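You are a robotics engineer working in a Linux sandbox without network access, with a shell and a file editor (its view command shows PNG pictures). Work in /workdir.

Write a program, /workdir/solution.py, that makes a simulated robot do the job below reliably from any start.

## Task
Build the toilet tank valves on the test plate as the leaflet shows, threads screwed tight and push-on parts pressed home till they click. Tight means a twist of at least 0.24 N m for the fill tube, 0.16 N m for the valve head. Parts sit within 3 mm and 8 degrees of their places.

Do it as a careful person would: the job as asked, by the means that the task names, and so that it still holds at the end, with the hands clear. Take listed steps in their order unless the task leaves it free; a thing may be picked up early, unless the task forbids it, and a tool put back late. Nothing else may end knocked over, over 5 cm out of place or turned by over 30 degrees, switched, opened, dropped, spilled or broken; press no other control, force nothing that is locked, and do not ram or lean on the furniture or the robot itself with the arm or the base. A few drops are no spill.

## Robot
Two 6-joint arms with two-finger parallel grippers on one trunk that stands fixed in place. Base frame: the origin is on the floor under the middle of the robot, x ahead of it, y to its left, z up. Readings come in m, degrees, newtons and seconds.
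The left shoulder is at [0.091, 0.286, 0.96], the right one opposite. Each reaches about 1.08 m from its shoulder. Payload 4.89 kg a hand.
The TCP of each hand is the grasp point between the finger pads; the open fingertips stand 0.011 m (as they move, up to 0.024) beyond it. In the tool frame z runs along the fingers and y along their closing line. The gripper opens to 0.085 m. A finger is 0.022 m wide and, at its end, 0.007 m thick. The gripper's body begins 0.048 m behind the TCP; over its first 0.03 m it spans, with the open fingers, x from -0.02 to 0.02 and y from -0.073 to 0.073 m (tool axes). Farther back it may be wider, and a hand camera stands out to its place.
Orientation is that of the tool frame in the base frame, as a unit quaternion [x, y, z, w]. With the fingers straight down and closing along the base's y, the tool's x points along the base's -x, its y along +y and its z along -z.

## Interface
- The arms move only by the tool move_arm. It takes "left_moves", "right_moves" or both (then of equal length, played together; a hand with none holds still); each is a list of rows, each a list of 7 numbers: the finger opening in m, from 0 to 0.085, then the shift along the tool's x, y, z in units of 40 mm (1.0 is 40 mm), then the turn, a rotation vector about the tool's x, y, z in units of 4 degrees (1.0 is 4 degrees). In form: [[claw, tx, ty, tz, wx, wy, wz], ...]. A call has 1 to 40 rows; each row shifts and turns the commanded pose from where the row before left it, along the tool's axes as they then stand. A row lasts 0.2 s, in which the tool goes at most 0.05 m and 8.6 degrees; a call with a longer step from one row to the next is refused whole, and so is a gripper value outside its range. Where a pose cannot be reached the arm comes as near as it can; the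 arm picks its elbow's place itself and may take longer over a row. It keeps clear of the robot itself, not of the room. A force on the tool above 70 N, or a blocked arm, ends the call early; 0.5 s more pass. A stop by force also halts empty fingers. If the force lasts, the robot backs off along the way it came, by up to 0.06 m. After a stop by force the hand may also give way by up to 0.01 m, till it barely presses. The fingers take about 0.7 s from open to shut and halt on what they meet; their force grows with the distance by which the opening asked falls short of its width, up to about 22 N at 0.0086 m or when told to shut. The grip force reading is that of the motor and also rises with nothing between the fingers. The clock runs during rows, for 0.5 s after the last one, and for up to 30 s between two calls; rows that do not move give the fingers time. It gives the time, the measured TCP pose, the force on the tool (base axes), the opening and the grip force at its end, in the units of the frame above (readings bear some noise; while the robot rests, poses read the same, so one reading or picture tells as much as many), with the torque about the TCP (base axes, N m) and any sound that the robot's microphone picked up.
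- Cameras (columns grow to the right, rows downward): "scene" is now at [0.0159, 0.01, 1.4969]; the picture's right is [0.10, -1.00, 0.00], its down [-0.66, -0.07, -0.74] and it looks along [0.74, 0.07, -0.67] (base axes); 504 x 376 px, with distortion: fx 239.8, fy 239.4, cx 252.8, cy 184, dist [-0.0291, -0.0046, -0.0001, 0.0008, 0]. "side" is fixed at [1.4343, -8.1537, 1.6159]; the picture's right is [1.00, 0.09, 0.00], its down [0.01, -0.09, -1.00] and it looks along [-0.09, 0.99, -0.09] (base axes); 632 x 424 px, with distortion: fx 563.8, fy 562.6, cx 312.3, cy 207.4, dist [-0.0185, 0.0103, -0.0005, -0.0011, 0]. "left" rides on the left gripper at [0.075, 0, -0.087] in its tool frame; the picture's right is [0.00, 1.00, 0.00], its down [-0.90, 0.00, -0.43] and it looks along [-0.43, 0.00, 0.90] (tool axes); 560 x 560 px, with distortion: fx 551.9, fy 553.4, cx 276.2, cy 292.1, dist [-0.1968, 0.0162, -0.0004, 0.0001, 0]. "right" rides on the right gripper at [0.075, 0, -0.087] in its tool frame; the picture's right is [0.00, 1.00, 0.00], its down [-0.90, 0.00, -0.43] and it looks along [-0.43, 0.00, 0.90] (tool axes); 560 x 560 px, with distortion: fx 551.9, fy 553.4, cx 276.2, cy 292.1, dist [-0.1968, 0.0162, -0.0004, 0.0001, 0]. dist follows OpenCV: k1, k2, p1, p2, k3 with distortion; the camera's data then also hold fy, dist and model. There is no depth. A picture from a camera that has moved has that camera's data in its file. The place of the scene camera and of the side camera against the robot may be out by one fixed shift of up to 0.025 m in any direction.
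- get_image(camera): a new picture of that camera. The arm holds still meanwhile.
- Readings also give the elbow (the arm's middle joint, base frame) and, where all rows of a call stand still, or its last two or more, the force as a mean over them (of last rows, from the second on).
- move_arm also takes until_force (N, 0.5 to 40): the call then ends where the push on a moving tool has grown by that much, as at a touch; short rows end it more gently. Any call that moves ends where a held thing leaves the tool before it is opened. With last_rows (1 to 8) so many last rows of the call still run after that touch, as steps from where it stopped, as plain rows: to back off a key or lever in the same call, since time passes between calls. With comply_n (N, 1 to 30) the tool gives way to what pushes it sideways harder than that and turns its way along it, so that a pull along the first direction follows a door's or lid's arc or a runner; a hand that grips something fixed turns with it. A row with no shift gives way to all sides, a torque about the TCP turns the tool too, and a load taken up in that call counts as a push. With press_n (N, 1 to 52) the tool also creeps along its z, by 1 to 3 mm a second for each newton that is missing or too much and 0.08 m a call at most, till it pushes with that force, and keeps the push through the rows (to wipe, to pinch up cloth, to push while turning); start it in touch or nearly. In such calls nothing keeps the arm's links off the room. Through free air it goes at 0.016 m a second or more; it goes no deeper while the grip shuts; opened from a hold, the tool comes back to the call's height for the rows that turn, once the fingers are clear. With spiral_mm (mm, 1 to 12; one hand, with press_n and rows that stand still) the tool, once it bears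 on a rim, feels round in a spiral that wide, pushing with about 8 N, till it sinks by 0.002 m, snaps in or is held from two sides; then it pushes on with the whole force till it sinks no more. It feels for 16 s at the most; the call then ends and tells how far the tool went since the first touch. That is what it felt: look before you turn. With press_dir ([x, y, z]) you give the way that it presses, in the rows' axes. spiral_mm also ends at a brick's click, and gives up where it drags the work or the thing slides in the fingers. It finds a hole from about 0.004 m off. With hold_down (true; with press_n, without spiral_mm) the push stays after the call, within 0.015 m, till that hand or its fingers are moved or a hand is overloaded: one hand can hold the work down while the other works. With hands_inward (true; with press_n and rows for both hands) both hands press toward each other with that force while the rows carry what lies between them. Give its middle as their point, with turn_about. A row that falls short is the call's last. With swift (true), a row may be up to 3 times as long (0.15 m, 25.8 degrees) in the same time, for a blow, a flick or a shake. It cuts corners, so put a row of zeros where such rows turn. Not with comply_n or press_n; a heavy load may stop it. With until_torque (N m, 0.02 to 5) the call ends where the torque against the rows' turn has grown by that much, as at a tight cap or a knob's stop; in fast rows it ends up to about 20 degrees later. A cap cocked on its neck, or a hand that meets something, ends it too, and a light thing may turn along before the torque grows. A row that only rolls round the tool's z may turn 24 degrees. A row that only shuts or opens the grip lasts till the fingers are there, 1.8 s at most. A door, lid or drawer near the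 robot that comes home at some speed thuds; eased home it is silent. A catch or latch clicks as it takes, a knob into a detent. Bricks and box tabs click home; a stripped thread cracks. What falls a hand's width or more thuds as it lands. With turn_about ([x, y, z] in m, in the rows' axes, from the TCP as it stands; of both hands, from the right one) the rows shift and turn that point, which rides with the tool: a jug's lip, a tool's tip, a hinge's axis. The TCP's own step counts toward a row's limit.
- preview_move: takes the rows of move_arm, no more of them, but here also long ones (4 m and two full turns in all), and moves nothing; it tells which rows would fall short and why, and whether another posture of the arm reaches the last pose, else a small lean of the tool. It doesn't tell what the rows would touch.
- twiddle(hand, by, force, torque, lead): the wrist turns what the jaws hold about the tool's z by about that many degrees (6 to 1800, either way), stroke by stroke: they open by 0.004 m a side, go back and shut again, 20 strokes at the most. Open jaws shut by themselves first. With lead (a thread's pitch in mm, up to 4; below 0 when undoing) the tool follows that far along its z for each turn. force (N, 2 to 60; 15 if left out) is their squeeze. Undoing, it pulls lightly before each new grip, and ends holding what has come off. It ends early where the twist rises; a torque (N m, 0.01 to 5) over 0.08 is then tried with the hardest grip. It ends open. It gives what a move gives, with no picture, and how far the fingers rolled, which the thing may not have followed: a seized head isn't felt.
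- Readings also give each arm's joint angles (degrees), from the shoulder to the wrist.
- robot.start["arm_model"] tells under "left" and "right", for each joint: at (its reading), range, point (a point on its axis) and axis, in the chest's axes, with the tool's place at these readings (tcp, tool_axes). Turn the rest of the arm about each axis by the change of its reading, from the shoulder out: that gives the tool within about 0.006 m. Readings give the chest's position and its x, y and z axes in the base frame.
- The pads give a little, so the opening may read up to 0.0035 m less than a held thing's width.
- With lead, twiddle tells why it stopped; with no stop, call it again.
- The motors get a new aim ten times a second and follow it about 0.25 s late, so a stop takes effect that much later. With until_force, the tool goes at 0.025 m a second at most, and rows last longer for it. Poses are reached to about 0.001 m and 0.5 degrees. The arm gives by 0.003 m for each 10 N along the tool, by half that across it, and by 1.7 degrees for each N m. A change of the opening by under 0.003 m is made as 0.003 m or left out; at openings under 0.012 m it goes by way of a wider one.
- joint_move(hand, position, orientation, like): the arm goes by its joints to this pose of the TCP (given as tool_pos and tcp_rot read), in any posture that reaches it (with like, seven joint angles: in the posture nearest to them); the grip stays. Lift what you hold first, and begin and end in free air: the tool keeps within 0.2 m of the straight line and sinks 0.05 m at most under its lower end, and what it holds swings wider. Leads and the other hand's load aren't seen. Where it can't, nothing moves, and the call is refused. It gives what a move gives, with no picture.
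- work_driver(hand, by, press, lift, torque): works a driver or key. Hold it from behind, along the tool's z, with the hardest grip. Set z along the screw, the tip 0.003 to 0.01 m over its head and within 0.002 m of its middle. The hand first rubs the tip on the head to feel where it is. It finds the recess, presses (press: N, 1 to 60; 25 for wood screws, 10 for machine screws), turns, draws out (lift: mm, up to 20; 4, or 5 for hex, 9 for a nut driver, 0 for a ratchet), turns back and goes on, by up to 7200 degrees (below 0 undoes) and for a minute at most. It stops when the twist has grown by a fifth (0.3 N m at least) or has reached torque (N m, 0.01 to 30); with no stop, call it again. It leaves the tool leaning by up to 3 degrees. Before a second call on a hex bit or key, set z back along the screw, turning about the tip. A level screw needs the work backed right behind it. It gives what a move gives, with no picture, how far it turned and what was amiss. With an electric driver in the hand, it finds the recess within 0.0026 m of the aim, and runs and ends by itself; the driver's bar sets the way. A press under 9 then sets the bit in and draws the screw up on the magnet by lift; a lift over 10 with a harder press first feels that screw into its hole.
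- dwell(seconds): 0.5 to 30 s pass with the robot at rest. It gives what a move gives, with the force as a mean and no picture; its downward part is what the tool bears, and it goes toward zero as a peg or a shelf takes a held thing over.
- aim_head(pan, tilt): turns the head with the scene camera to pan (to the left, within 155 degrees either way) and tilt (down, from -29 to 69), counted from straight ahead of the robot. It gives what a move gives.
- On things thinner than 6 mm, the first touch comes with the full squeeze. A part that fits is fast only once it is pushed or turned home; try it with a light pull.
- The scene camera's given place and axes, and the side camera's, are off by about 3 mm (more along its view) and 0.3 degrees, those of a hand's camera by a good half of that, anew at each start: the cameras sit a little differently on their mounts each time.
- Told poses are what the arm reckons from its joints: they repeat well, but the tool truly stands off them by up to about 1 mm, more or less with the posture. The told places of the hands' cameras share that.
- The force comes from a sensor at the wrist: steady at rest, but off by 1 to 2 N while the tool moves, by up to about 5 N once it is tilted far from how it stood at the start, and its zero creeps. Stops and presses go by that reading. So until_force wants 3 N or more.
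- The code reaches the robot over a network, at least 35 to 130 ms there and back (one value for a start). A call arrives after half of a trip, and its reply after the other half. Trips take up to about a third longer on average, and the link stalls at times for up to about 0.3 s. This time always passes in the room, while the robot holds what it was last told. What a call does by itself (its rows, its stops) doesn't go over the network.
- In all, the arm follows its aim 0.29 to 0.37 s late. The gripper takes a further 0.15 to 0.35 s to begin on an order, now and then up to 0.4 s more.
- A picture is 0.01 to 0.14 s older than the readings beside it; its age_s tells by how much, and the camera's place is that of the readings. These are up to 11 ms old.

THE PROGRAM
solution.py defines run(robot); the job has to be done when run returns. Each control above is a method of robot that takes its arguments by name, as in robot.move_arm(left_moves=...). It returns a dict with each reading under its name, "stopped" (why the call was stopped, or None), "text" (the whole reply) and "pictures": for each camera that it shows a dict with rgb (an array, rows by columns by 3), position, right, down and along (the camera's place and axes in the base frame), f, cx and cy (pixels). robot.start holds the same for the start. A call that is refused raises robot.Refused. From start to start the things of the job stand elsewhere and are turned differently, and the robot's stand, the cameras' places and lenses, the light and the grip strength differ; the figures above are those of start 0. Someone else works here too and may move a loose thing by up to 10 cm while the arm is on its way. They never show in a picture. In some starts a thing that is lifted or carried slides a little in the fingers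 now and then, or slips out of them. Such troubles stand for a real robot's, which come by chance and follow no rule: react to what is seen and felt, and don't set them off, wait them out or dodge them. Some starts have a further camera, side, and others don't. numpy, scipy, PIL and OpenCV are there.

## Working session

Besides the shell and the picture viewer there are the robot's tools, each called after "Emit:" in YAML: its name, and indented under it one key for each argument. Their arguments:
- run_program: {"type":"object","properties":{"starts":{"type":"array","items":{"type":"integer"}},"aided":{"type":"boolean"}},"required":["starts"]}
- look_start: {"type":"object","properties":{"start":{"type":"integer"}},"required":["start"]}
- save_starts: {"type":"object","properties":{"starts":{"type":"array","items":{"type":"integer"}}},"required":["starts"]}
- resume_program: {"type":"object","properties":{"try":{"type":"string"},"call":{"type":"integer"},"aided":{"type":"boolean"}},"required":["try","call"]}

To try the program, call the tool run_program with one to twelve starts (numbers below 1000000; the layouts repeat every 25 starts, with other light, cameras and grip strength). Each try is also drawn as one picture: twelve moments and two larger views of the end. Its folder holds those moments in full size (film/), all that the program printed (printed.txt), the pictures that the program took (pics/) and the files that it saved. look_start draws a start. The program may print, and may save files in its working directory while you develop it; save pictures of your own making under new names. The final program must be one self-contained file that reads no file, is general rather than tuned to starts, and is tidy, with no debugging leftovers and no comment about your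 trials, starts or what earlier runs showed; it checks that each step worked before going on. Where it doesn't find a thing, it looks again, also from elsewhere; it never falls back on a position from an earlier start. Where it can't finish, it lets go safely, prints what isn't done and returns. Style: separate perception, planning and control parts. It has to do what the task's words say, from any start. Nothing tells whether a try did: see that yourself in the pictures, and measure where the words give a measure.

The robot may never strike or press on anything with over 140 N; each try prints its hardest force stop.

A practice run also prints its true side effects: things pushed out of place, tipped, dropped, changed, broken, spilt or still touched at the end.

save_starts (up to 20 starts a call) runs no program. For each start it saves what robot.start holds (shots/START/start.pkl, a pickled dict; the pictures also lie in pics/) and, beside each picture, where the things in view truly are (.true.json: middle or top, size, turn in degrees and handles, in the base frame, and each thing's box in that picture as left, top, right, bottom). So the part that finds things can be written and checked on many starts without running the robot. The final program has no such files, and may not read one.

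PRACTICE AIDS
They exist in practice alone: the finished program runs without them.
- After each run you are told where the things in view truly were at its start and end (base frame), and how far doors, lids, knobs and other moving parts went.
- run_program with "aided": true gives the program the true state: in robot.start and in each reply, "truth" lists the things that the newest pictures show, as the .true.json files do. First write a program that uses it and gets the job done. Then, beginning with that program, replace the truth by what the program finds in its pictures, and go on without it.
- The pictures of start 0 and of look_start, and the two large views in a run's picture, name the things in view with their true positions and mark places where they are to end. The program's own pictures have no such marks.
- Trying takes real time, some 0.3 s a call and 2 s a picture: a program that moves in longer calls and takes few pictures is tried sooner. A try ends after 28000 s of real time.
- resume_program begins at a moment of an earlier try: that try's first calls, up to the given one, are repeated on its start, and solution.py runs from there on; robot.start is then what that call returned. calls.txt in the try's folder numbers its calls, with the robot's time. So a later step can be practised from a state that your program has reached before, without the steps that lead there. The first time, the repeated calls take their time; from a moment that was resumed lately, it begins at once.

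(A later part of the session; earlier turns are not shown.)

Emit:
run_program:
  starts: [94,95,96,97,98,99,180,181,182,183,184,185]

```text
start 94: the program ran to its end; ended at 810 s after 289 calls; force stops 0; side effects: none; picture: runs/033_start94/film.png
truly, at the start (base frame, m): shank gasket middle [0.655, -0.097, 0.745], turned 4.0 degrees; float cup middle [0.655, 0.055, 0.764], turned -75.0 degrees; flush seal middle [0.662, -0.271, 0.745], turned -17.0 degrees; flush canister middle [0.994, -0.19, 0.782], turned -140.0 degrees; fill tube middle [0.915, 0.255, 0.76], turned -44.0 degrees; valve head middle [0.711, 0.292, 0.753], turned 165.0 degrees; valve cap middle [0.765, 0.137, 0.751], turned -107.0 degrees; guide post middle [0.87, 0.2, 0.81], turned -90.0 degrees; stop knob middle [0.8, -0.338, 0.749], turned -112.0 degrees; overflow tube middle [0.87, 0.13, 0.808], turned -90.0 degrees
truly, at the end (base frame, m): shank gasket middle [0.819, -0.025, 0.771], turned 4.0 degrees; float cup middle [0.82, -0.025, 0.812], turned -92.0 degrees; flush seal middle [0.819, -0.135, 0.777], turned 7.0 degrees; flush canister middle [0.82, -0.135, 0.825], turned -134.0 degrees; fill tube middle [0.82, -0.025, 0.843], turned 82.0 degrees; valve head middle [0.82, -0.025, 0.912], turned 143.0 degrees; valve cap middle [0.82, -0.025, 0.928], turned -119.0 degrees; guide post middle [0.82, -0.135, 0.835], turned -126.0 degrees; stop knob middle [0.82, -0.135, 0.895], turned -94.0 degrees; overflow tube middle [0.82, -0.22, 0.832], turned -120.0 degrees
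#289 END 810s

start 95: the program ran to its end; ended at 844 s after 297 calls; force stops 0; side effects: none; picture: runs/033_start95/film.png
truly, at the start (base frame, m): shank gasket middle [0.692, -0.184, 0.745], turned 121.0 degrees; float cup middle [0.775, 0.25, 0.764], turned -41.0 degrees; valve seal middle [0.646, 0.103, 0.746], turned 11.0 degrees; flush seal middle [0.71, -0.012, 0.745], turned -52.0 degrees; flush canister middle [0.641, -0.53, 0.782], turned 74.0 degrees; fill tube middle [0.959, 0.069, 0.756], turned -57.0 degrees; valve head middle [0.74, 0.138, 0.753], turned 153.0 degrees; valve cap middle [0.806, 0.345, 0.751], turned 83.0 degrees; guide post middle [0.87, 0.2, 0.81], turned -90.0 degrees; stop knob middle [0.822, -0.485, 0.749], turned 150.0 degrees; overflow tube middle [0.87, 0.13, 0.808], turned -90.0 degrees
truly, at the end (base frame, m): shank gasket middle [0.82, -0.025, 0.771], turned 135.0 degrees; float cup middle [0.821, -0.024, 0.812], turned -67.0 degrees; valve seal middle [0.82, -0.025, 0.927], turned -1.0 degrees; flush seal middle [0.82, -0.136, 0.777], turned -53.0 degrees; flush canister middle [0.819, -0.135, 0.825], turned 109.0 degrees; fill tube middle [0.82, -0.025, 0.843], turned 65.0 degrees; valve head middle [0.82, -0.025, 0.912], turned 144.0 degrees; valve cap middle [0.82, -0.025, 0.928], turned 53.0 degrees; guide post middle [0.82, -0.135, 0.835], turned -126.0 degrees; stop knob middle [0.82, -0.135, 0.895], turned 180.0 degrees; overflow tube middle [0.82, -0.22, 0.832], turned -120.0 degrees
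#297 END 844s

start 96: the program ran to its end; ended at 821 s after 294 calls; force stops 0; side effects: none; picture: runs/033_start96/film.png
truly, at the start (base frame, m): shank gasket middle [0.765, 0.043, 0.745], turned -76.0 degrees; float cup middle [0.673, 0.25, 0.764], turned 10.0 degrees; valve seal middle [0.869, 0.39, 0.746], turned 42.0 degrees; flush seal middle [0.772, -0.327, 0.745], turned 135.0 degrees; flush canister middle [1.018, -0.361, 0.782], turned 112.0 degrees; fill tube middle [0.865, 0.113, 0.756], turned -7.0 degrees; valve head middle [0.804, 0.29, 0.753], turned -29.0 degrees; valve cap middle [0.639, -0.076, 0.751], turned -57.0 degrees; guide post middle [0.92, 0.25, 0.81], turned -90.0 degrees; stop knob middle [0.711, -0.086, 0.749], turned -130.0 degrees; overflow tube middle [0.92, 0.18, 0.808], turned -90.0 degrees
truly, at the end (base frame, m): float cup middle [0.871, 0.025, 0.812], turned -2.0 degrees; flush seal middle [0.869, -0.085, 0.777], turned 159.0 degrees; flush canister middle [0.869, -0.085, 0.825], turned 131.0 degrees; fill tube middle [0.87, 0.025, 0.843], turned 132.0 degrees; valve head middle [0.87, 0.025, 0.912], turned -41.0 degrees; valve cap middle [0.87, 0.025, 0.928], turned -46.0 degrees; guide post middle [0.87, -0.085, 0.835], turned -90.0 degrees; stop knob middle [0.87, -0.085, 0.895], turned -130.0 degrees; overflow tube middle [0.87, -0.17, 0.832], turned -126.0 degrees
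#294 END 821s

start 97: the program ran to its end; ended at 804 s after 273 calls; force stops 0; side effects: none; picture: runs/033_start97/film.png
truly, at the start (base frame, m): shank gasket middle [0.638, -0.057, 0.745], turned -84.0 degrees; float cup middle [1.036, 0.176, 0.764], turned -174.0 degrees; valve seal middle [0.633, 0.006, 0.746], turned -34.0 degrees; flush seal middle [0.727, -0.072, 0.745], turned 100.0 degrees; flush canister middle [0.84, -0.308, 0.782], turned 34.0 degrees; fill tube middle [0.73, 0.337, 0.756], turned -148.0 degrees; valve head middle [0.716, 0.111, 0.753], turned 148.0 degrees; valve cap middle [0.716, 0.211, 0.751], turned 15.0 degrees; guide post middle [0.87, 0.25, 0.81], turned -90.0 degrees; stop knob middle [0.918, -0.138, 0.749], turned 144.0 degrees; overflow tube middle [0.87, 0.18, 0.808], turned -90.0 degrees
truly, at the end (base frame, m): shank gasket middle [0.82, 0.024, 0.771], turned -77.0 degrees; float cup middle [0.821, 0.025, 0.812], turned -177.0 degrees; flush seal middle [0.819, -0.084, 0.777], turned 113.0 degrees; flush canister middle [0.82, -0.085, 0.825], turned 45.0 degrees; fill tube middle [0.82, 0.025, 0.843], turned 148.0 degrees; valve head middle [0.82, 0.025, 0.912], turned 146.0 degrees; valve cap middle [0.82, 0.025, 0.928], turned 10.0 degrees; guide post middle [0.82, -0.085, 0.835], turned -108.0 degrees; stop knob middle [0.82, -0.085, 0.895], turned 143.0 degrees; overflow tube middle [0.82, -0.17, 0.832], turned -114.0 degrees
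#273 END 804s

start 98: the program ran to its end; ended at 767 s after 279 calls; force stops 0; side effects: none; picture: runs/033_start98/film.png
truly, at the start (base frame, m): shank gasket middle [0.952, -0.067, 0.745], turned 0.0 degrees; float cup middle [0.7, -0.242, 0.764], turned -159.0 degrees; valve seal middle [0.729, 0.193, 0.746], turned 111.0 degrees; flush seal middle [0.683, -0.454, 0.745], turned -166.0 degrees; flush canister middle [0.804, -0.418, 0.782], turned -90.0 degrees; fill tube middle [0.683, 0.069, 0.756], turned -101.0 degrees; valve head middle [0.766, 0.032, 0.753], turned 99.0 degrees; valve cap middle [0.664, -0.058, 0.751], turned 145.0 degrees; guide post middle [0.87, 0.15, 0.81], turned -90.0 degrees; stop knob middle [0.681, -0.381, 0.749], turned 91.0 degrees; overflow tube middle [0.87, 0.08, 0.808], turned -90.0 degrees; leaflet middle [1.085, -0.319, 0.873], turned -93.0 degrees
truly, at the end (base frame, m): shank gasket middle [0.821, -0.075, 0.771], turned 0.0 degrees; float cup middle [0.819, -0.075, 0.812], turned -150.0 degrees; valve seal middle [0.82, -0.075, 0.927], turned 94.0 degrees; flush seal middle [0.82, -0.184, 0.777], turned -112.0 degrees; flush canister middle [0.82, -0.184, 0.825], turned -72.0 degrees; fill tube middle [0.82, -0.075, 0.843], turned 147.0 degrees; valve head middle [0.82, -0.075, 0.912], turned 138.0 degrees; valve cap middle [0.82, -0.075, 0.928], turned 145.0 degrees; guide post middle [0.82, -0.185, 0.835], turned -120.0 degrees; stop knob middle [0.82, -0.185, 0.895], turned 100.0 degrees; overflow tube middle [0.82, -0.27, 0.832], turned -114.0 degrees
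#279 END 767s

start 99: the program ran to its end; ended at 849 s after 300 calls; force stops 0; side effects: none; picture: runs/033_start99/film.png
truly, at the start (base frame, m): shank gasket middle [0.865, 0.024, 0.745], turned 37.0 degrees; float cup middle [0.761, 0.281, 0.764], turned -116.0 degrees; valve seal middle [0.738, -0.12, 0.746], turned -57.0 degrees; flush seal middle [0.834, -0.519, 0.745], turned 132.0 degrees; flush canister middle [0.63, -0.239, 0.782], turned -159.0 degrees; fill tube middle [0.962, 0.031, 0.756], turned -66.0 degrees; valve head middle [0.695, -0.01, 0.753], turned -25.0 degrees; valve cap middle [0.652, 0.126, 0.751], turned 27.0 degrees; guide post middle [0.87, 0.15, 0.81], turned -90.0 degrees; stop knob middle [0.701, -0.372, 0.749], turned 154.0 degrees; overflow tube middle [0.87, 0.08, 0.808], turned -90.0 degrees
truly, at the end (base frame, m): shank gasket middle [0.82, -0.075, 0.771], turned -36.0 degrees; float cup middle [0.82, -0.075, 0.812], turned -148.0 degrees; valve seal middle [0.82, -0.074, 0.927], turned -61.0 degrees; flush seal middle [0.819, -0.185, 0.777], turned 168.0 degrees; flush canister middle [0.82, -0.185, 0.825], turned -158.0 degrees; fill tube middle [0.82, -0.075, 0.843], turned 138.0 degrees; valve head middle [0.82, -0.075, 0.912], turned -31.0 degrees; valve cap middle [0.82, -0.075, 0.928], turned 9.0 degrees; guide post middle [0.82, -0.185, 0.835], turned -120.0 degrees; stop knob middle [0.82, -0.185, 0.895], turned 167.0 degrees; overflow tube middle [0.82, -0.27, 0.832], turned -115.0 degrees
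#153 valve seal: it is no longer where it was
#300 END 849s

start 180: the program ran to its end; ended at 793 s after 274 calls; force stops 0; side effects: none; picture: runs/033_start180/film.png
truly, at the start (base frame, m): shank gasket middle [0.7, 0.372, 0.745], turned -130.0 degrees; float cup middle [0.799, 0.347, 0.764], turned 48.0 degrees; flush seal middle [0.708, -0.112, 0.745], turned 75.0 degrees; flush canister middle [0.758, 0.028, 0.782], turned 176.0 degrees; fill tube middle [0.69, 0.151, 0.756], turned 109.0 degrees; valve head middle [1.026, 0.4, 0.753], turned -14.0 degrees; valve cap middle [0.837, 0.232, 0.751], turned -153.0 degrees; guide post middle [0.92, 0.25, 0.81], turned -90.0 degrees; stop knob middle [0.984, -0.15, 0.749], turned 156.0 degrees; overflow tube middle [0.92, 0.18, 0.808], turned -90.0 degrees
truly, at the end (base frame, m): float cup middle [0.871, 0.025, 0.812], turned 7.0 degrees; flush seal middle [0.869, -0.086, 0.777], turned 87.0 degrees; flush canister middle [0.87, -0.085, 0.825], turned 163.0 degrees; fill tube middle [0.87, 0.025, 0.843], turned 148.0 degrees; valve head middle [0.87, 0.025, 0.912], turned -35.0 degrees; valve cap middle [0.87, 0.025, 0.928], turned -165.0 degrees; guide post middle [0.87, -0.085, 0.835], turned -96.0 degrees; stop knob middle [0.87, -0.085, 0.895], turned 157.0 degrees; overflow tube middle [0.87, -0.17, 0.832], turned -127.0 degrees
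#274 END 793s

start 181: the program ran to its end; ended at 757 s after 269 calls; force stops 0; side effects: none; picture: runs/033_start181/film.png
truly, at the start (base frame, m): shank gasket middle [0.674, -0.055, 0.745], turned 23.0 degrees; float cup middle [0.937, -0.032, 0.764], turned -166.0 degrees; valve seal middle [0.732, -0.036, 0.746], turned 78.0 degrees; flush seal middle [0.68, -0.353, 0.745], turned -98.0 degrees; flush canister middle [0.92, -0.128, 0.782], turned -129.0 degrees; fill tube middle [0.73, 0.351, 0.756], turned 130.0 degrees; valve head middle [0.683, 0.048, 0.753], turned 141.0 degrees; valve cap middle [1.053, 0.2, 0.751], turned 173.0 degrees; guide post middle [0.87, 0.25, 0.81], turned -90.0 degrees; stop knob middle [0.682, -0.135, 0.749], turned -115.0 degrees; overflow tube middle [0.87, 0.18, 0.808], turned -90.0 degrees
truly, at the end (base frame, m): float cup middle [0.819, 0.024, 0.812], turned -115.0 degrees; flush seal middle [0.82, -0.085, 0.777], turned -66.0 degrees; flush canister middle [0.821, -0.085, 0.825], turned -129.0 degrees; fill tube middle [0.82, 0.025, 0.843], turned 149.0 degrees; valve head middle [0.82, 0.025, 0.912], turned 145.0 degrees; valve cap middle [0.82, 0.025, 0.928], turned 167.0 degrees; guide post middle [0.82, -0.085, 0.835], turned -108.0 degrees; stop knob middle [0.82, -0.085, 0.895], turned -114.0 degrees; overflow tube middle [0.82, -0.17, 0.832], turned -115.0 degrees
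#269 END 757s

start 182: the program ran to its end; ended at 851 s after 306 calls; force stops 0; side effects: none; picture: runs/033_start182/film.png
truly, at the start (base frame, m): shank gasket middle [0.693, 0.348, 0.745], turned -128.0 degrees; float cup middle [0.706, 0.226, 0.764], turned -90.0 degrees; valve seal middle [0.945, 0.052, 0.746], turned 126.0 degrees; flush seal middle [0.778, -0.307, 0.745], turned -28.0 degrees; flush canister middle [0.916, -0.055, 0.782], turned 174.0 degrees; fill tube middle [0.821, 0.104, 0.756], turned -91.0 degrees; valve head middle [0.652, -0.054, 0.753], turned -50.0 degrees; valve cap middle [0.685, 0.035, 0.751], turned -62.0 degrees; guide post middle [0.87, 0.25, 0.81], turned -90.0 degrees; stop knob middle [0.918, -0.353, 0.749], turned -75.0 degrees; overflow tube middle [0.87, 0.18, 0.808], turned -90.0 degrees
truly, at the end (base frame, m): shank gasket middle [0.82, 0.025, 0.771], turned -152.0 degrees; float cup middle [0.82, 0.024, 0.812], turned -107.0 degrees; flush seal middle [0.819, -0.085, 0.777], turned -5.0 degrees; flush canister middle [0.819, -0.085, 0.825], turned -167.0 degrees; fill tube middle [0.82, 0.025, 0.843], turned -15.0 degrees; valve head middle [0.82, 0.025, 0.912], turned -35.0 degrees; valve cap middle [0.82, 0.025, 0.928], turned -49.0 degrees; guide post middle [0.82, -0.085, 0.835], turned -102.0 degrees; stop knob middle [0.82, -0.085, 0.895], turned -57.0 degrees; overflow tube middle [0.82, -0.17, 0.832], turned -115.0 degrees
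#173 valve cap: it left the fingers
#306 END 851s

start 183: the program ran to its end; ended at 1283 s after 431 calls; force stops 0; side effects: none; picture: runs/033_start183/film.png
truly, at the start (base frame, m): shank gasket middle [0.781, 0.301, 0.745], turned 12.0 degrees; float cup middle [0.645, -0.006, 0.764], turned 53.0 degrees; valve seal middle [0.72, 0.237, 0.746], turned 151.0 degrees; flush seal middle [0.677, -0.237, 0.745], turned 95.0 degrees; flush canister middle [0.945, -0.031, 0.782], turned 143.0 degrees; fill tube middle [0.88, 0.15, 0.756], turned 160.0 degrees; valve head middle [0.708, 0.32, 0.753], turned -88.0 degrees; valve cap middle [0.696, 0.462, 0.751], turned 104.0 degrees; guide post middle [0.87, 0.3, 0.81], turned -90.0 degrees; stop knob middle [0.794, -0.237, 0.749], turned 23.0 degrees; overflow tube middle [0.87, 0.23, 0.808], turned -90.0 degrees
truly, at the end (base frame, m): float cup middle [0.82, 0.076, 0.812], turned 47.0 degrees; flush seal middle [0.819, -0.035, 0.777], turned 108.0 degrees; flush canister middle [0.82, -0.035, 0.825], turned 135.0 degrees; fill tube middle [0.82, 0.075, 0.843], turned 27.0 degrees; valve head middle [0.82, 0.075, 0.912], turned -112.0 degrees; valve cap middle [0.82, 0.075, 0.928], turned 72.0 degrees; guide post middle [0.82, -0.035, 0.835], turned -146.0 degrees; stop knob middle [0.82, -0.035, 0.895], turned 29.0 degrees; overflow tube middle [0.82, -0.12, 0.832], turned -114.0 degrees
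#36 CHART missing overflow tube
#273 valve cap: it left the fingers
#376 stop knob: it left the fingers
#431 END 1282s

start 184: the program ran to its end; ended at 844 s after 297 calls; force stops 0; side effects: none; picture: runs/033_start184/film.png
truly, at the start (base frame, m): shank gasket middle [0.69, -0.221, 0.745], turned -127.0 degrees; float cup middle [0.699, 0.352, 0.764], turned -94.0 degrees; valve seal middle [0.689, -0.161, 0.746], turned -105.0 degrees; flush seal middle [0.692, -0.318, 0.745], turned -153.0 degrees; flush canister middle [0.932, -0.358, 0.782], turned 169.0 degrees; fill tube middle [0.688, -0.054, 0.756], turned -70.0 degrees; valve head middle [0.672, 0.067, 0.753], turned 14.0 degrees; valve cap middle [0.744, 0.271, 0.751], turned 78.0 degrees; guide post middle [0.87, 0.15, 0.81], turned -90.0 degrees; stop knob middle [0.772, -0.434, 0.749], turned 168.0 degrees; overflow tube middle [0.87, 0.08, 0.808], turned -90.0 degrees
truly, at the end (base frame, m): shank gasket middle [0.819, -0.076, 0.771], turned -152.0 degrees; float cup middle [0.82, -0.075, 0.812], turned -127.0 degrees; flush seal middle [0.82, -0.186, 0.777], turned -155.0 degrees; flush canister middle [0.82, -0.185, 0.825], turned -178.0 degrees; fill tube middle [0.82, -0.075, 0.843], turned -174.0 degrees; valve head middle [0.82, -0.075, 0.912], turned 1.0 degrees; valve cap middle [0.82, -0.075, 0.928], turned 60.0 degrees; guide post middle [0.82, -0.185, 0.835], turned -120.0 degrees; stop knob middle [0.82, -0.185, 0.895], turned -174.0 degrees; overflow tube middle [0.82, -0.27, 0.832], turned -114.0 degrees
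#187 flush seal: it left the fingers
#297 END 844s

start 185: the program ran to its end; ended at 829 s after 282 calls; force stops 0; side effects: none; picture: runs/033_start185/film.png
truly, at the start (base frame, m): shank gasket middle [0.84, 0.193, 0.745], turned -136.0 degrees; float cup middle [0.688, -0.069, 0.764], turned -135.0 degrees; valve seal middle [0.832, 0.131, 0.746], turned 159.0 degrees; flush seal middle [0.792, -0.31, 0.745], turned 3.0 degrees; flush canister middle [0.694, -0.212, 0.782], turned 56.0 degrees; fill tube middle [0.756, 0.345, 0.756], turned 80.0 degrees; valve head middle [0.729, 0.075, 0.753], turned 49.0 degrees; valve cap middle [0.755, 0.226, 0.751], turned 98.0 degrees; guide post middle [0.92, 0.25, 0.81], turned -90.0 degrees; stop knob middle [0.786, -0.11, 0.749], turned -178.0 degrees; overflow tube middle [0.92, 0.18, 0.808], turned -90.0 degrees
truly, at the end (base frame, m): float cup middle [0.871, 0.025, 0.812], turned -125.0 degrees; flush seal middle [0.87, -0.086, 0.777], turned 27.0 degrees; flush canister middle [0.87, -0.085, 0.825], turned 62.0 degrees; fill tube middle [0.87, 0.025, 0.843], turned 151.0 degrees; valve head middle [0.87, 0.025, 0.912], turned 55.0 degrees; valve cap middle [0.87, 0.025, 0.928], turned 87.0 degrees; guide post middle [0.87, -0.085, 0.835], turned -90.0 degrees; stop knob middle [0.87, -0.085, 0.895], turned -172.0 degrees; overflow tube middle [0.87, -0.17, 0.832], turned -126.0 degrees
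#282 END 829s
```

```bash
cd /workdir && grep -v "^  #" runs/033_start183/log.txt | cut -c1-170 | head -120
```

```text
find_plate 0.02 [773.8 464.6 593.2]
find_plate 0.76 [821.9 -21.6 763.3]
find_plate 0.09 [740.4 352.9 608. ]
find_plate 0.80 [821.9 -22.2 766.3]
find_plate 0.83 [820.7 -21.3 764.9]
calibrate 0.85 [820.2 -20.3 765.6] 0.02 [ 1.5 -0.2  0. ]
calibrate 0.89 [820.7 -20.6 766.6] 0.13 [-0.1 -1.  -1. ]
chart leaflet [232.  60. -26.] rack False
CHART missing overflow tube
== find overflow tube #36
 locate 0.20 1 (array([233. , 111.6, -18. ]), array([  0.,   0., 100.])) 
 locate 0.04 1 (array([233.1, 111.9, -18. ]), array([  0.,   0., 100.])) 
 seated 0.00 [0. 0. 0.] 
 seated 0.00 [0. 0. 0.] 
 locate 0.20 1 (array([234.2,  92.1, -10.9]), array([-13.5, -96.7,  21.7])) 
 locate 0.15 1 (array([234.9,  92. , -11.3]), array([-13. , -96.5,  22.9])) 
 locate 0.17 1 (array([243.4, -20.6, -14.7]), array([-27.4,  92.8,  25.3])) 
 locate 0.16 1 (array([244. , -17.6, -15.6]), array([-26.4,  92.7,  26.8])) 
 locate 0.38 1 (array([ 24.1, 301.6,  -9.3]), array([-7.9, 93.6, 34.4])) 
 locate 0.47 2 (array([ 34.1, 424.1, -22.7]), array([ -0.4, -98.7,  16.2])) 
 locate 0.31 3 (array([ 34.1, 423.9, -23.7]), array([ -0.4, -98.6,  16.7])) 
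 locate 0.51 1 (array([ 20.3, 298.2,  -3.7]), array([-0.1, 97.6, 21.9])) 
 locate 0.45 2 (array([ 34.1, 306.2, -12.1]), array([-0. , 99.9, -5.4])) 
 locate 0.40 3 (array([ 33.6, 305.9, -15.2]), array([ 1. , 99.9, -4.5])) 
 locate 0.57 1 (array([ 25.1, 300. , -12.3]), array([-0.5, 97.7, 21.3])) 
 locate 0.49 2 (array([ 34.4, 425.6, -20. ]), array([  -0.2, -100. ,    2.2])) 
 locate 0.41 3 (array([ 34.8, 425.5, -20.9]), array([  -0.5, -100. ,    2.8])) 
 seated 0.00 [0. 0. 0.] 
 locate 0.04 1 (array([222.2, -43.5, -10.2]), array([14.5, 98.9, -3.4])) 
 locate 0.43 1 (array([251.7, -19.3, -12.7]), array([-45. ,  86.3,  23. ])) 
 locate 0.35 2 (array([251.2, -19.8, -11.7]), array([-44.7,  86.5,  23. ])) 
 locate 0.23 3 (array([250.9, -20. , -11.2]), array([-45.1,  85.9,  24.2])) 
 locate 0.08 1 (array([257.3,  -5.1, -14.7]), array([-71.3,  57.4,  40.2])) 
 locate 0.01 1 (array([255.4,  -9.1, -15.4]), array([-69.5,  58.4,  41.9])) 
 seated 0.00 [0. 0. 0.] 
 locate 0.21 1 (array([234.6,  92.9, -11.9]), array([-10.5, -97.8,  18.3])) 
 locate 0.13 1 (array([235.5,  91.2, -12.3]), array([-10.3, -97.5,  19.5])) 
 locate 0.08 1 (array([267.2,  -9.5, -13.8]), array([-68. ,  69.8,  22.3])) 
 locate 0.04 1 (array([269. ,  -7.8, -13.6]), array([-69.2,  68.7,  22. ])) 
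 locate 0.13 1 (array([238.4,   9.9, -14.2]), array([-39.1,  81.9,  42. ])) 
 locate 0.00 1 (array([237.1,   8.2, -13.8]), array([-38.5,  82.5,  41.4])) 
 locate 0.50 1 (array([ 23.6, 299.2, -14. ]), array([-0.7, 97. , 24.3])) 
 locate 0.42 2 (array([ 34. , 426.5, -17.8]), array([  0.2, -99.8,   6.3])) 
 locate 0.34 3 (array([ 35.1, 426.2, -19.9]), array([ -2. , -99.8,   5.3])) 
 locate 0.53 1 (array([ 28.2, 301. , -13.4]), array([-1.4, 98.1, 19.3])) 
 locate 0.31 2 (array([ 30. , 301.3, -14.7]), array([-2.3, 98. , 19.6])) 
 locate 0.74 3 (array([ 50. , 249.8, -18. ]), array([ -0.,  -0., 100.])) 
 found 3 views score 0.73 [ 50.  249.8 -18. ] [ -0.  -0. 100.] 
== find shank gasket #133
 locate 0.95 1 (array([-38.6, 321.6, -26. ]), array([  0.,   0., 100.])) 
 found 1 views score 0.95 [-38.6 321.6 -26. ] [  0.   0. 100.] 
 take left tilt 0 h 2 x 0 d 0 open 57 spot None cost 0.0
 held 0.56 moved [-0.1 -0.  -0. ] 0.0 
 held 0.61 moved [-0.   0.   0.1] 0.0 
SPIRAL shank gasket [ 0.2  0.6 28.3]
 inserted [-0.4 -0.  -0.5]
 seated 0.76 [ 0.1 -0.3 -1. ] 
== find fill tube #154
 locate 0.74 1 (array([123.9, 147.4,  -7.9]), array([-93.8,  34.2,  -5.2])) 
 found 1 views score 0.74 [123.9 147.4  -7.9] [-93.8  34.2  -5.2] 
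 take left tilt -90 h 35 x 0 d 6 open 43 spot (array([-72.6, 200. ,  -7.5]), array([-99.9,   0. ,  -3.9])) cost 2.4
 held 0.89 moved [-0.1 -0.  -0.2] 0.0 
 held 0.92 moved [ 0.2 -0.1  0.2] 0.2 
== find fill tube #170
 locate 0.78 1 (array([-73. , 197.5,  -7.1]), array([-99.9,   0.1,  -3.8])) 
 locate 0.81 2 (array([-72.7, 197.3,  -7. ]), array([-99.9,   0.1,  -4.8])) 
 found 2 views score 0.81 [-72.7 197.3  -7. ] [-99.9   0.1  -4.8] 
 take left tilt -20 h 100 x 0 d 6 open 43 spot None cost 0.6
 held 0.71 moved [0.4 0.  0.2] 0.1 
 held 0.65 moved [ 0.8 -0.3  0.2] 0.5 
 inserted [-0.8  0.1  5.3]
 seated 0.65 [-0.6 -0.1 -0.7] 
== find float cup #197
 locate 0.95 1 (array([-174.6,   14.6,  -26. ]), array([ -0.,  -0., 100.])) 
 found 1 views score 0.95 [-174.6   14.6  -26. ] [ -0.  -0. 100.] 
 take right tilt 45 h 36 x 0 d 12 open 72 spot None cost 0.8
 held 0.99 moved [ 0.1 -0.1  0.1] 0.2 
 held 0.98 moved [ 0.1 -0.1  0.2] 0.1 
 inserted [0.2 0.9 0.2]
 seated 0.85 [-0.3  0.5 -0. ] 
== find valve head #217
 locate 0.88 1 (array([-110.9,  340.5,  -26. ]), array([ -0.,  -0., 100.])) 
 found 1 views score 0.88 [-110.9  340.5  -26. ] [ -0.  -0. 100.] 
 take left tilt 0 h 2 x 0 d 0 open 60 spot None cost 0.0
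 held 0.91 moved [-0.  -0.2 -0. ] 0.0 
 held 0.88 moved [-0.  0.  0.] 0.1 
 inserted [0.5 0.2 6.2]
 seated 0.83 [ 0.  -0.3  0.5] 
== find valve seal #243
 locate 0.89 1 (array([-100.1,  257.1,  -26. ]), array([ -0.,  -0., 100.])) 
 found 1 views score 0.87 [-100.1  257.1  -26. ] [ -0.  -0. 100.] 
 take left tilt 0 h 4 x 0 d 0 open 40 spot None cost 0.0
 held 0.70 moved [-0.1 -0.  -0. ] 0.0 
 held 0.69 moved [0.  0.  0.1] 0.0 
 inserted [-0.2 -0.   0.6]
 seated 0.86 [-0.2 -0.5 -0.7] 
== find valve cap #262
 locate 0.97 1 (array([-124.6,  482.4,  -26. ]), array([ -0.,  -0., 100.])) 
 found 1 views score 0.95 [-124.6  482.4  -26. ] [ -0.  -0. 100.] 
 take left tilt 0 h 2 x 0 d 0 open 62 spot None cost 0.0
 held 1.00 moved [-0.2 -0.1  0. ] 0.0 
valve cap: it left the fingers
== find valve cap #275
 locate 0.98 1 (array([-160. ,  411.1,  -26. ]), array([  0.,  -0., 100.])) 
 locate 0.82 2 (array([-159.7,  411.2,  -26. ]), array([ -0.,  -0., 100.])) 
 found 2 views score 0.84 [-159.7  411.2  -26. ] [ -0.  -0. 100.] 
 seated 0.85 [-0.2 -0.4 -0.6] 
 take left tilt 0 h 2 x 0 d 0 open 62 spot None cost 0.0
 held 1.00 moved [-0.  -0.1  0.1] 0.0 
 held 0.99 moved [-0.2 -0.   0. ] 0.0 
 inserted [0.1 0.1 1.5]
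 seated 0.84 [ 0.4 -0.5  0. ] 
== find flush seal #301
 locate 0.95 1 (array([-143.2, -217.2,  -26. ]), array([  0.,   0., 100.])) 
 found 1 views score 0.96 [-143.2 -217.2  -26. ] [  0.   0. 100.] 
 take right tilt 0 h 3 x 0 d 0 open 74 spot None cost 0.0
 held 0.74 moved [-0.2  0.   0.1] 0.0 
 held 0.68 moved [-0.2 -0.1  0.1] 0.0 
 inserted [-0.3 -0.1  0.4]
 seated 0.66 [-0.1 -0.2  0.2] 
```

```bash
cd /workdir && sed -n 330,645p src/20_perception.py
```

```text
    return scores


def likeliest(view, solid, colour, middles, axes, count):
    """The best few of many poses, each well apart from the others; the field is narrowed in rounds."""
    for edge_count, skin_count, keep in ((0, 3, 1.0), (8, 3, 3000), (60, 20, 3000)):
        scores = np.concatenate([rate(view, solid, colour, middles[i:i + 50000], axes[i:i + 50000], edge_count,
                                      skin_count) for i in range(0, len(middles) + 1, 50000)])
        order = np.argsort(-scores)[:keep] if edge_count else np.flatnonzero(scores > 0.4)
        middles, axes, scores = middles[order], axes[order], scores[order]
    found = []
    while len(found) < count and len(scores) and scores[0] > 0.12:
        found.append(Sighting(Pose(middles[0] - solid.height / 2 * axes[0], axes[0]), scores[0]))
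        apart = (np.linalg.norm(middles - middles[0], axis=1) > 0.012) | (axes @ axes[0] < 0.9)
        middles, axes, scores = middles[apart], axes[apart], scores[apart]
    return found


def refine(part, pose, views, cover=(), freedom=None):
    """A part's pose, fitted to views, with its score; by default the part rests on what it stands or lies on."""
    sideways, vertical, tilt = freedom or (STANDING if abs(pose.axis[2]) > 0.999 else LEANING)
    middle, hinges = part.middle(pose), facing_axes(pose.axis, UP)[:, :2]

    def posed(values):
        axis = rotation(hinges @ values[3:]) @ pose.axis
        return Pose(middle + values[:3] - part.height / 2 * axis, axis)

    values, support = align(lambda values: [(view, view.camera, part.solid, posed(values)) for view in views],
                            (sideways, sideways, vertical, tilt, tilt), cover=cover)
    return Sighting(posed(values), support * coloured(part, posed(values), views, cover))


def coloured(part, pose, views, cover=()):
    """The share of a part's skin that has its colour in views; small if little of it is in sight."""
    matches, total = [np.zeros(0)], 0
    for view in views:
        skin = seen_outline(view, part.solid, pose)[2]
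        shown = skin[view.sees(skin) & ~covered(skin, view.camera.origin, cover)]
        matches.append(view.read(view.tint(part.colour), view.project(shown)))
        total = max(total, len(skin))
    matches = np.concatenate(matches)
    return min(matches.sum() / max(0.8 * len(matches), 0.4 * total, 1), 1.0)


def glimpses(part, view, floor, tilt, inside):
    """Rough sightings of a part that rests on a level at a tilt; `inside` tells which places may be."""
    height, long = floor + part.solid.clearance(tilt), part.height > 2 * part.radius
    axes = tilted(tilt, 4 if long else 12)
    if view.camera.origin[2] < height + 0.05:
        return []
    small = view.reduced((view.camera.origin[2] - height) / max(-view.camera.axes[2, 2], 0.5))
    middles = small.ground(height)
    if long and len(axes) > 1:
        middles = middles[small.read(small.tint(part.colour), small.project(middles)) > 0.5]
    middles = middles[inside(middles)]
    edge_on = abs(unit(middles - view.camera.origin) @ axes.T) < 0.35
    where, how = np.nonzero(~(edge_on & (part.height < 1.4 * part.radius)))     # a disc would then match any stripe
    return likeliest(small, part.solid, part.colour, middles[where], axes[how], 2)


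def find_plate(view):
    """The plate's frame and its score: first its big round seat, at any height, then the other stations."""
    seat, best = STATION_SOLID["flush"], (None, 0.0)
    rough = []
    for depth in 0.18 * 1.08 ** np.arange(18):
        small = view.reduced(depth)
        middles = small.ground(view.camera.origin[2] - depth)
        rough += likeliest(small, seat, None, middles, np.tile(UP, (len(middles), 1)), 2)
    for sighting in sorted(rough, key=lambda sighting: -sighting.score)[:5]:
        values, _ = align(lambda values: [(view, view.camera, seat, Pose(sighting.pose.base + values))], [0.02] * 3)
        centre, headings = sighting.pose.base + values, np.arange(0.0, 360, 1.5)
        along, upright = level(headings + 90), np.tile(UP, (len(headings), 1))
        scores = sum(rate(view.reduced(0.25), solid, None,
                          centre + solid.height / 2 * UP + along * (STATION_Y[name] - STATION_Y["flush"]),
                          upright, 50, 0) for name, solid in STATION_SOLID.items())
        heading = headings[scores.argmax()]
        plate = fixture(centre - STATION_Y["flush"] * level(heading + 90), heading)
        values, _ = align(lambda values: stations_in([view], moved_plate(plate, values)), [0.01] * 3 + [0.05])
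        plate = moved_plate(plate, values)
        supports = sorted(align(lambda _: [item], [1e-6], (0.001,))[1] for item in stations_in([view], plate))
        best = max(best, (plate, supports[1] * plated(view, plate)), key=lambda choice: choice[1])
    return best


def plated(view, plate):
    """How far the place of a plate's top is without the bench's colour (0 to 1)."""
    x, y = np.meshgrid(np.linspace(-0.85, 0.85, 7) * PLATE_HALF[0], np.linspace(-0.9, 0.9, 15) * PLATE_HALF[1])
    points = plate.outer(np.stack([x.ravel(), y.ravel(), np.zeros(x.size)], -1))
    return min(view.read(view.tint("not teal"), view.project(points)).sum() / (0.8 * view.sees(points).sum() + 1), 1)


def moved_plate(plate, values):
    return Frame(plate.origin + values[:3], rotation(values[3] * UP) @ plate.axes)


def stations_in(views, plate, mount=None):
    return [(view, view.camera if mount is None else view.told.compose(mount), solid, World(plate).station(name))
            for view in views for name, solid in STATION_SOLID.items()]


def calibrate(views, plate):
    """From one camera's views of the bare plate: the plate's frame, that camera's mount, and how well they fit."""
    def mount(values):
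        return Frame(values[4:7], rotation(values[7:]))

    values, support = align(lambda values: stations_in(views, moved_plate(plate, values), mount(values)),
                            [0.005] * 3 + [0.03] + [0.002] * 3 + [0.004] * 3,
                            (0.006, 0.004, 0.003, 0.002, 0.001, 0.0006, 0.0006))
    return moved_plate(plate, values), mount(values), support


def leaflet_face(frames, across, up):
    """Points of the leaflet's face, for rows of its frame's origin and heading."""
    lean = np.radians(LEAFLET_LEAN)
    back = level(frames[:, 3]) * np.sin(lean) + UP * np.cos(lean)
    return frames[:, None, :3] + across[:, None] * level(frames[:, 3] + 90)[:, None] + up[:, None] * back[:, None]


def find_leaflet(views, plate):
    """The leaflet's frame, if it is seen: its borders are edges with paper inside them and the bench outside."""
    half = LEAFLET_SIZE[0] / 2
    border = np.concatenate([np.linspace(-half, half, 14)[1:-1], np.repeat([-half, half], 3)
                             + 1j * np.tile([0.02, 0.05, 0.08], 2)])
    inwards = np.concatenate([np.full(12, 1j), np.repeat([1, -1], 3)])

    def scores(places):
        frames = np.column_stack([plate.outer(places[:, :3]), places[:, 3] + heading_of(plate.axes[:, 0])])
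        total = 0
        for view in (view.reduced(0.15) for view in views):
            on, inside, outside, along, face = (
                view.project(leaflet_face(frames, spots.real, spots.imag))
                for spots in (border + by * inwards for by in (0, 0.01, -0.01, 1e-4j, 0.05)))
            edge = -(view.read(view.edges, on) * np.conj(along - on) / (along - on + 1e-12)).real
            merit = 0.5 * edge + view.read(view.printed, inside) - view.read(view.printed, outside) - 0.25
            total = total + ((merit * view.read(view.free, inside) * view.read(view.free, outside)).sum(1)
                             + view.read(view.printed - 0.7 * view.free, face).sum(1))
        return total

    def grid(*ranges):
        return np.stack(np.meshgrid(*ranges), -1).reshape(-1, 4)

    places = grid(np.arange(0.10, 0.45, 0.012), np.arange(-0.5, 0.5, 0.016), -PLATE_HEIGHT, np.arange(-24, 25, 4))
    places = places[np.argsort(-np.concatenate([scores(some) for some in np.array_split(places, 8)]))[:20]]
    places = (places[:, None] + grid((-0.006, 0, 0.006), (-0.008, 0, 0.008), 0, (-2, 0, 2))).reshape(-1, 4)
    rated = scores(places)
    best = places[rated.argmax()]
    return fixture(plate.outer(best[:3]), best[3] + heading_of(plate.axes[:, 0])) if rated.max() > 4 else None


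def behind_leaflet(points, eye, leaflet):
    """Which points the leaflet hides from an eye."""
    if leaflet is None:
        return np.zeros(len(points), bool)
    face = leaflet.compose(Frame(np.zeros(3), rotation([0, np.radians(LEAFLET_LEAN), 0])))
    points, eye = face.inner(points), face.inner(eye)
    on = eye + (points - eye) * (eye[0] / (eye[0] - points[:, :1] - 1e-9))
    return (points[:, 0] > 0.003) & (abs(on[:, 1]) < LEAFLET_SIZE[0] / 2 + 0.01) & (on[:, 2] < LEAFLET_SIZE[1])


def others(world, part):
    """All round things on the bench but one part, as (solid, pose)."""
    return ([(other.solid, pose) for other, pose in world.poses.items() if other is not part]
            + [(solid, world.station(name)) for name, solid in STATION_SOLID.items()])


def showing(views, part, pose, count=3):
    """The few views that show the most of a part at a pose."""
    def size(view):
        skin = seen_outline(view, part.solid, pose)[2]
        share = view.sees(skin).mean() if len(skin) else 0.0
        return (share > 0.45) * share / np.linalg.norm(pose.base - view.camera.origin)

    sizes = np.array([size(view) for view in views])
    return [views[i] for i in np.argsort(-sizes)[:count] if sizes[i] > 0]


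def judge(part, pose, views, world, freedom=None):
    """A sighting near a pose, with the other things in the way; it counts for less where it would overlap them."""
    cover = others(world, part)
    sighting = refine(part, pose, views, cover, freedom)
    points = part.surface(sighting.pose)
    if not world.on_seat(part, sighting.pose) and (
            any(behind_leaflet(points, view.camera.origin, world.leaflet).mean() > 0.3 for view in views)
            or any(solid.engulfs((points - at.base) @ turn_between(UP, at.axis), 0.004).any() for solid, at in cover)):
        sighting.score *= 0.5
    return sighting


def ranked(part, poses, views, world, freedom=None):
    """Sightings near the first few poses, best first, each from the views that show it."""
    return best_first(judge(part, pose, showing(views, part, pose), world, freedom)
                      for pose in poses[:6]) or [Sighting(None, 0.0)]


def levels(world):
    """What a part may rest on, bench and plate first: heights, each with a test of which points lie over it."""
    def over_bench(points):
        x, y, _ = world.plate.inner(points).T
        return (x > BENCH_X[0]) & (x < REACH_X) & (y > BENCH_Y[0]) & (y < BENCH_Y[1]) & (world.beside_plate(points) > 0)

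    def over_disc(centre, radius):
        return lambda points: np.linalg.norm((points - centre)[:, :2], axis=1) < radius

    built = [(solid, world.station(name)) for name, solid in STATION_SOLID.items()]
    built += [(part.solid, world.place_of(part)) for part in world.fitted]
    tops = [(pose.at(height)[2], over_disc(pose.base, radius))
            for solid, pose in built for radius, height in solid.tops]
    return [(world.bench_z, over_bench), (world.plate.origin[2], lambda points: world.beside_plate(points) < 0), *tops]


def search(part, view, world, anyhow=False):
    """Where in a view a loose part may be, best first: as it is laid out, or `anyhow`, as it may have fallen."""
    def propped(points):
        gaps_to = [np.linalg.norm(points - pose.at(solid.height / 2), axis=1) - solid.reach
                   for solid, pose in others(world, part)]
        return np.min([world.beside_plate(points), *gaps_to], 0) < part.solid.reach

    def resting(tilts, floors, leaning=False):
        rough = [sighting for tilt in tilts for floor, over in floors for sighting in glimpses(
            part, view, floor, tilt, lambda points: (over(points) & (not leaning or propped(points))
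                                                     & ~behind_leaflet(points, view.camera.origin, world.leaflet)))]
        return [judge(part, sighting.pose, [view], world, ASKEW if leaning else None)
                for sighting in best_first(rough)[:8]]

    floors = levels(world)
    found = resting([part.solid.tilt(part.laid_out)], [(world.bench_z + RACK_HEIGHT * part.racked, floors[0][1])])
    if anyhow:
        ways = ("upright", "lying") if part.reversible else ("upright", "lying", "inverted")
        found += resting(map(part.solid.tilt, ways), floors)
        if not any(sighting.score > CERTAIN for sighting in found):
            tilts = (66, 78, 102, 114) if part.slender else (22, 45, 68, 112, 135, 158)
            found += resting([tilt for tilt in tilts if tilt < 90 or not part.reversible], floors[:2], leaning=True)
    return best_first(found)


def best_first(sightings):
    """Sightings by their scores, without those that repeat a better one."""
    kept = []
    for sighting in sorted(sightings, key=lambda sighting: -sighting.score):
        if not any(sighting.pose.matches(other.pose, 0.002) for other in kept):
            kept.append(sighting)
    return kept


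def poses_of(sightings):
    return [sighting.pose for sighting in sightings]


def chart(views, world):
    """Enters the parts that views show into the world, and gives likely poses of the other ones."""
    candidates = {part: best_first(sighting for view in views for sighting in search(part, view, world))
                  for part in LEAFLET_ORDER}
    hunches = {}
    for part in sorted(candidates, key=lambda part: -max((seen.score for seen in candidates[part]), default=0)):
        found = ranked(part, poses_of(candidates[part]), views, world)
        if found[0].score > GOOD:
            world.poses[part] = found[0].pose
        else:
            hunches[part] = [sighting.pose for sighting in found if sighting.score > HUNCH]
    return hunches


def find_rack(world):
    """The rack's frame, from the two parts that stand on its pegs."""
    if POST in world.poses and OVERFLOW in world.poses:
        post, along = world.poses[POST].base, world.poses[POST].base - world.poses[OVERFLOW].base
        if abs(np.linalg.norm(along) + PEG_Y[0]) < 0.01:
            return fixture((*post[:2], world.bench_z), heading_of(along) - 90)
    return None


def locate(part, guess, views, world):
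    """The best sighting of a loose part in close views: at a guessed pose, or wherever the last view shows it."""
    fallen = part in world.fallen
    best = max(ranked(part, [guess] + poses_of(search(part, views[-1], world, fallen)), views, world),
               key=lambda sighting: sighting.score + 0.15 * sighting.pose.matches(guess, 0.006))
    if fallen and not part.reversible:
        best = ranked(part, [best.pose, Pose(best.pose.at(part.height), -best.pose.axis)], views, world)[0]
    if len(views) > 1 and (fallen or best.score < CLEAR):
        askew = ranked(part, [best.pose], views, world, ASKEW)[0]
        if askew.score > best.score + 0.08:
            best = askew
    return best


def notice(view, world):
    """Corrects the places of the loose parts that a view clearly shows to have been moved."""
    for part, pose in list(world.poses.items()):
        if part in world.fitted or part in world.fallen:
            continue
        sighting = ranked(part, [pose], [view], world)[0]
        if sighting.score < CLEAR:
            sighting = next((other for other in search(part, view, world)[:1] if other.score > sighting.score + 0.2),
                            sighting)
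        if sighting.score > CLEAR and 0.003 < part.apart(sighting.pose, pose) < 0.2:
            world.poses[part] = sighting.pose


def seated_pose(part, views, world):
    """The pose of a part on its station, at whatever height it has come to rest, with its score."""
    place = world.place_of(part)
    best = Sighting(place, 0.0)
    for rise in np.arange(0, part.entry - part.home + 0.003, 0.004):
        sighting = refine(part, place.raised(rise), views, others(world, part), SEATED)
        if sighting.score > best.score + 0.05:
            best = sighting
        if best.score > CERTAIN:
            break
    return best


def held_pose(part, hold, view):
    """A held part's pose in the tool's frame, with its score: near the one it had, or slid from there."""
    tool, pivot = view.tool, np.array([0, 0, fingertip(view.opening) - 0.006])

    def fit(slide, tilt, slack):
```

```bash
cd /workdir && cat tools/t35.py; cat tools/tagm.py; python tools/tagm.py 033_start183 survey 400 4 2>&1 | tail -3; ls runs/033_start183/v0[0-4]*.png
```

```text
from lib import *
import re
run,name=sys.argv[1],sys.argv[2]; part=PARTS[name]
ds=[d for d in recs(run) if d['tag']=='survey']
log=open('/workdir/runs/%s/log.txt'%run).read()
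ms=re.findall(r'calibrate \S+ \[(.*?)\] (\S+) \[(.*?)\]',log)
plate=fixture(np.array(ms[0][0].split(),float)/1e3,float(ms[0][1]))
plate,mk=replay(run); vs=[mk(d) for d in ds]; w=World(plate)
w.leaflet=find_leaflet(vs,plate); print('leaflet',plate.inner(w.leaflet.origin),heading_of(w.leaflet.axes[:,0]))
C=[]
for d,v in zip(ds,vs):
    r=search(part,v,w); C+=r
    for s in r: print(d['f'][-7:-4],'%.2f'%s.score,plate.inner(s.pose.base)*1e3,s.pose.axis*100)
for s in ranked(part,poses_of(best_first(C)),vs,w):
    sh=showing(vs,part,s.pose)
    print('ranked %.2f'%s.score,plate.inner(s.pose.base)*1e3,s.pose.axis*100,[(ds[vs.index(v)]['f'][-7:-4],float("%.2f"%refine(part,s.pose,[v]).score),"%.2f"%coloured(part,s.pose,[v]),"%.2f"%behind_leaflet(part.surface(s.pose),v.camera.origin,w.leaflet).mean()) for v in sh])
import sys,glob,pickle,cv2,numpy as np
# montage of views: run tag|numbers  size
run,sel,size=sys.argv[1],sys.argv[2],int(sys.argv[3]); cols=int(sys.argv[4]) if len(sys.argv)>4 else 3
fs=sorted(glob.glob('/workdir/runs/%s/v*.pkl'%run))
if sel[0]=='[': ns=eval(sel); fs=[f for f in fs if int(f[-7:-4]) in ns]
else: fs=[f for f in fs if pickle.load(open(f,'rb'))['tag']==sel][:12]
ims=[cv2.putText(cv2.resize(cv2.imread(f[:-3]+'png')[::-1,::-1].copy(),(size,size),interpolation=cv2.INTER_AREA),f[-7:-4],(5,20),0,0.6,(0,0,255),2) for f in fs]
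while len(ims)%cols: ims.append(np.zeros_like(ims[0]))
cv2.imwrite('/workdir/tmp/m.png',np.vstack([np.hstack(ims[i:i+cols]) for i in range(0,len(ims),cols)]))
runs/033_start183/v003.png
runs/033_start183/v005.png
runs/033_start183/v008.png
runs/033_start183/v010.png
runs/033_start183/v012.png
runs/033_start183/v014.png
runs/033_start183/v017.png
runs/033_start183/v019.png
runs/033_start183/v021.png
runs/033_start183/v023.png
runs/033_start183/v025.png
runs/033_start183/v027.png
runs/033_start183/v029.png
runs/033_start183/v031.png
runs/033_start183/v033.png
runs/033_start183/v036.png
runs/033_start183/v038.png
runs/033_start183/v041.png
runs/033_start183/v043.png
runs/033_start183/v045.png
runs/033_start183/v047.png
runs/033_start183/v049.png
```

View /workdir/tmp/m.png

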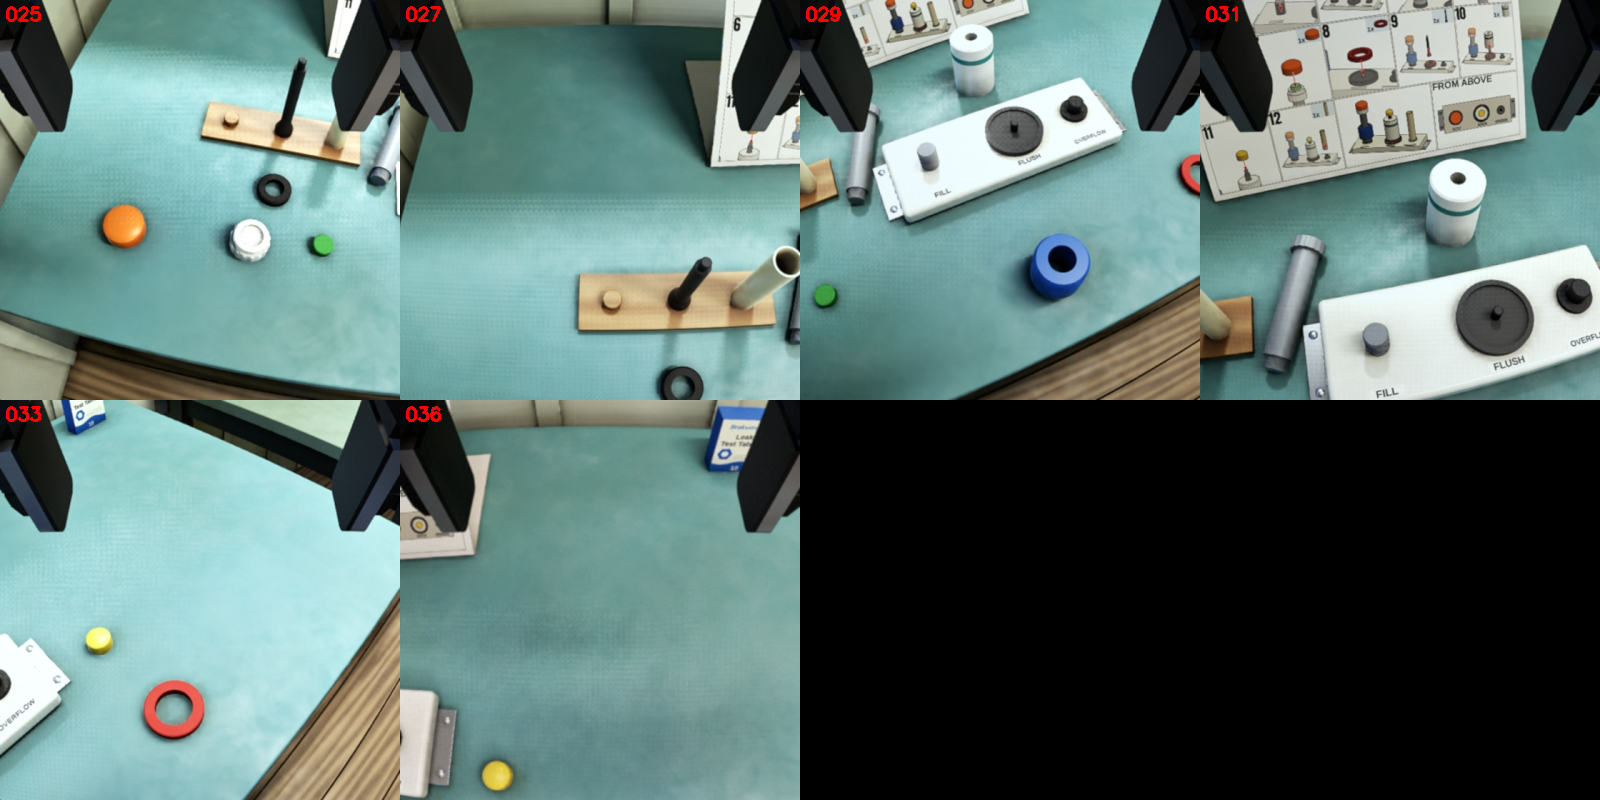

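```bash
cd /workdir && python tools/t35.py 033_start183 "overflow tube"; grep -n "def survey_targets" -A14 src/30_planning.py
```

```text
leaflet [ 0.23  0.06 -0.03] 4.0177476472405145
025 0.00 [-245.7  286.7  -18. ] [ -0.   0. 100.]
025 0.00 [-246.89  442.17  -18.  ] [ -0.  -0. 100.]
027 0.00 [-37.   343.15 -18.  ] [ -0.  -0. 100.]
027 0.00 [ 33.33 409.58 -18.  ] [  0.  -0. 100.]
029 0.00 [-246.19   29.78  -18.  ] [  0.   0. 100.]
029 0.00 [-242.     47.77  -18.  ] [ -0.  -0. 100.]
031 0.23 [231.49 111.8  -18.  ] [  0.   0. 100.]
031 0.09 [253.11 109.44 -18.  ] [  0.   0. 100.]
033 0.00 [-245.99 -204.33  -18.  ] [ -0.  -0. 100.]
033 0.00 [-240.45 -189.75  -18.  ] [ -0.  -0. 100.]
036 0.00 [ -32.   -244.41  -18.  ] [ -0.  -0. 100.]
036 0.00 [ -28.7  -225.09  -18.  ] [  0.   0. 100.]
ranked 0.22 [231.37 111.61 -18.  ] [  0.   0. 100.] [('031', 0.23, '0.74', '0.06'), ('029', 0.18, '0.23', '0.06')]
ranked 0.10 [254.44 109.44 -18.  ] [  0.   0. 100.] [('031', 0.2, '0.80', '0.38'), ('029', 0.25, '0.42', '0.38')]
ranked 0.09 [ 31.21 409.76 -18.  ] [ -0.  -0. 100.] [('025', 0.1, '0.62', '0.00')]
ranked 0.04 [-37.16 344.32 -18.  ] [  0.  -0. 100.] [('025', 0.04, '0.31', '0.00')]
ranked 0.00 [-245.7  286.7  -18. ] [ -0.   0. 100.] []
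ranked 0.00 [-246.89  442.17  -18.  ] [ -0.  -0. 100.] []
276:    def survey_targets(self):
277-        """Points of the bench whose pictures together cover it."""
278-        return [self.world.plate.outer([x, y, -PLATE_HEIGHT]) for y in (0.40, 0.04, -0.32) for x in (-0.09, 0.15)]
279-
280-    def room(self, side, origins, axes, opening, beside=(), load=None):
281-        """Joint angles of tool poses and the room around the arm; negative where it can't go.
282-
283-        The finger ends may come close to the obstacles named in `beside`.
284-        """
285-        arm = self.arms[side]
286-        q, usable = arm.joints(origins, axes)
287-        room = np.where(usable, 1.0, -1.0)
288-        if usable.any():
289-            named = dict(obstacles(self.world) if self.world else {}, arm=[self._resting_arm(SIDES[side == "left"])])
290-            fingers, body = hand_spheres(opening)
```

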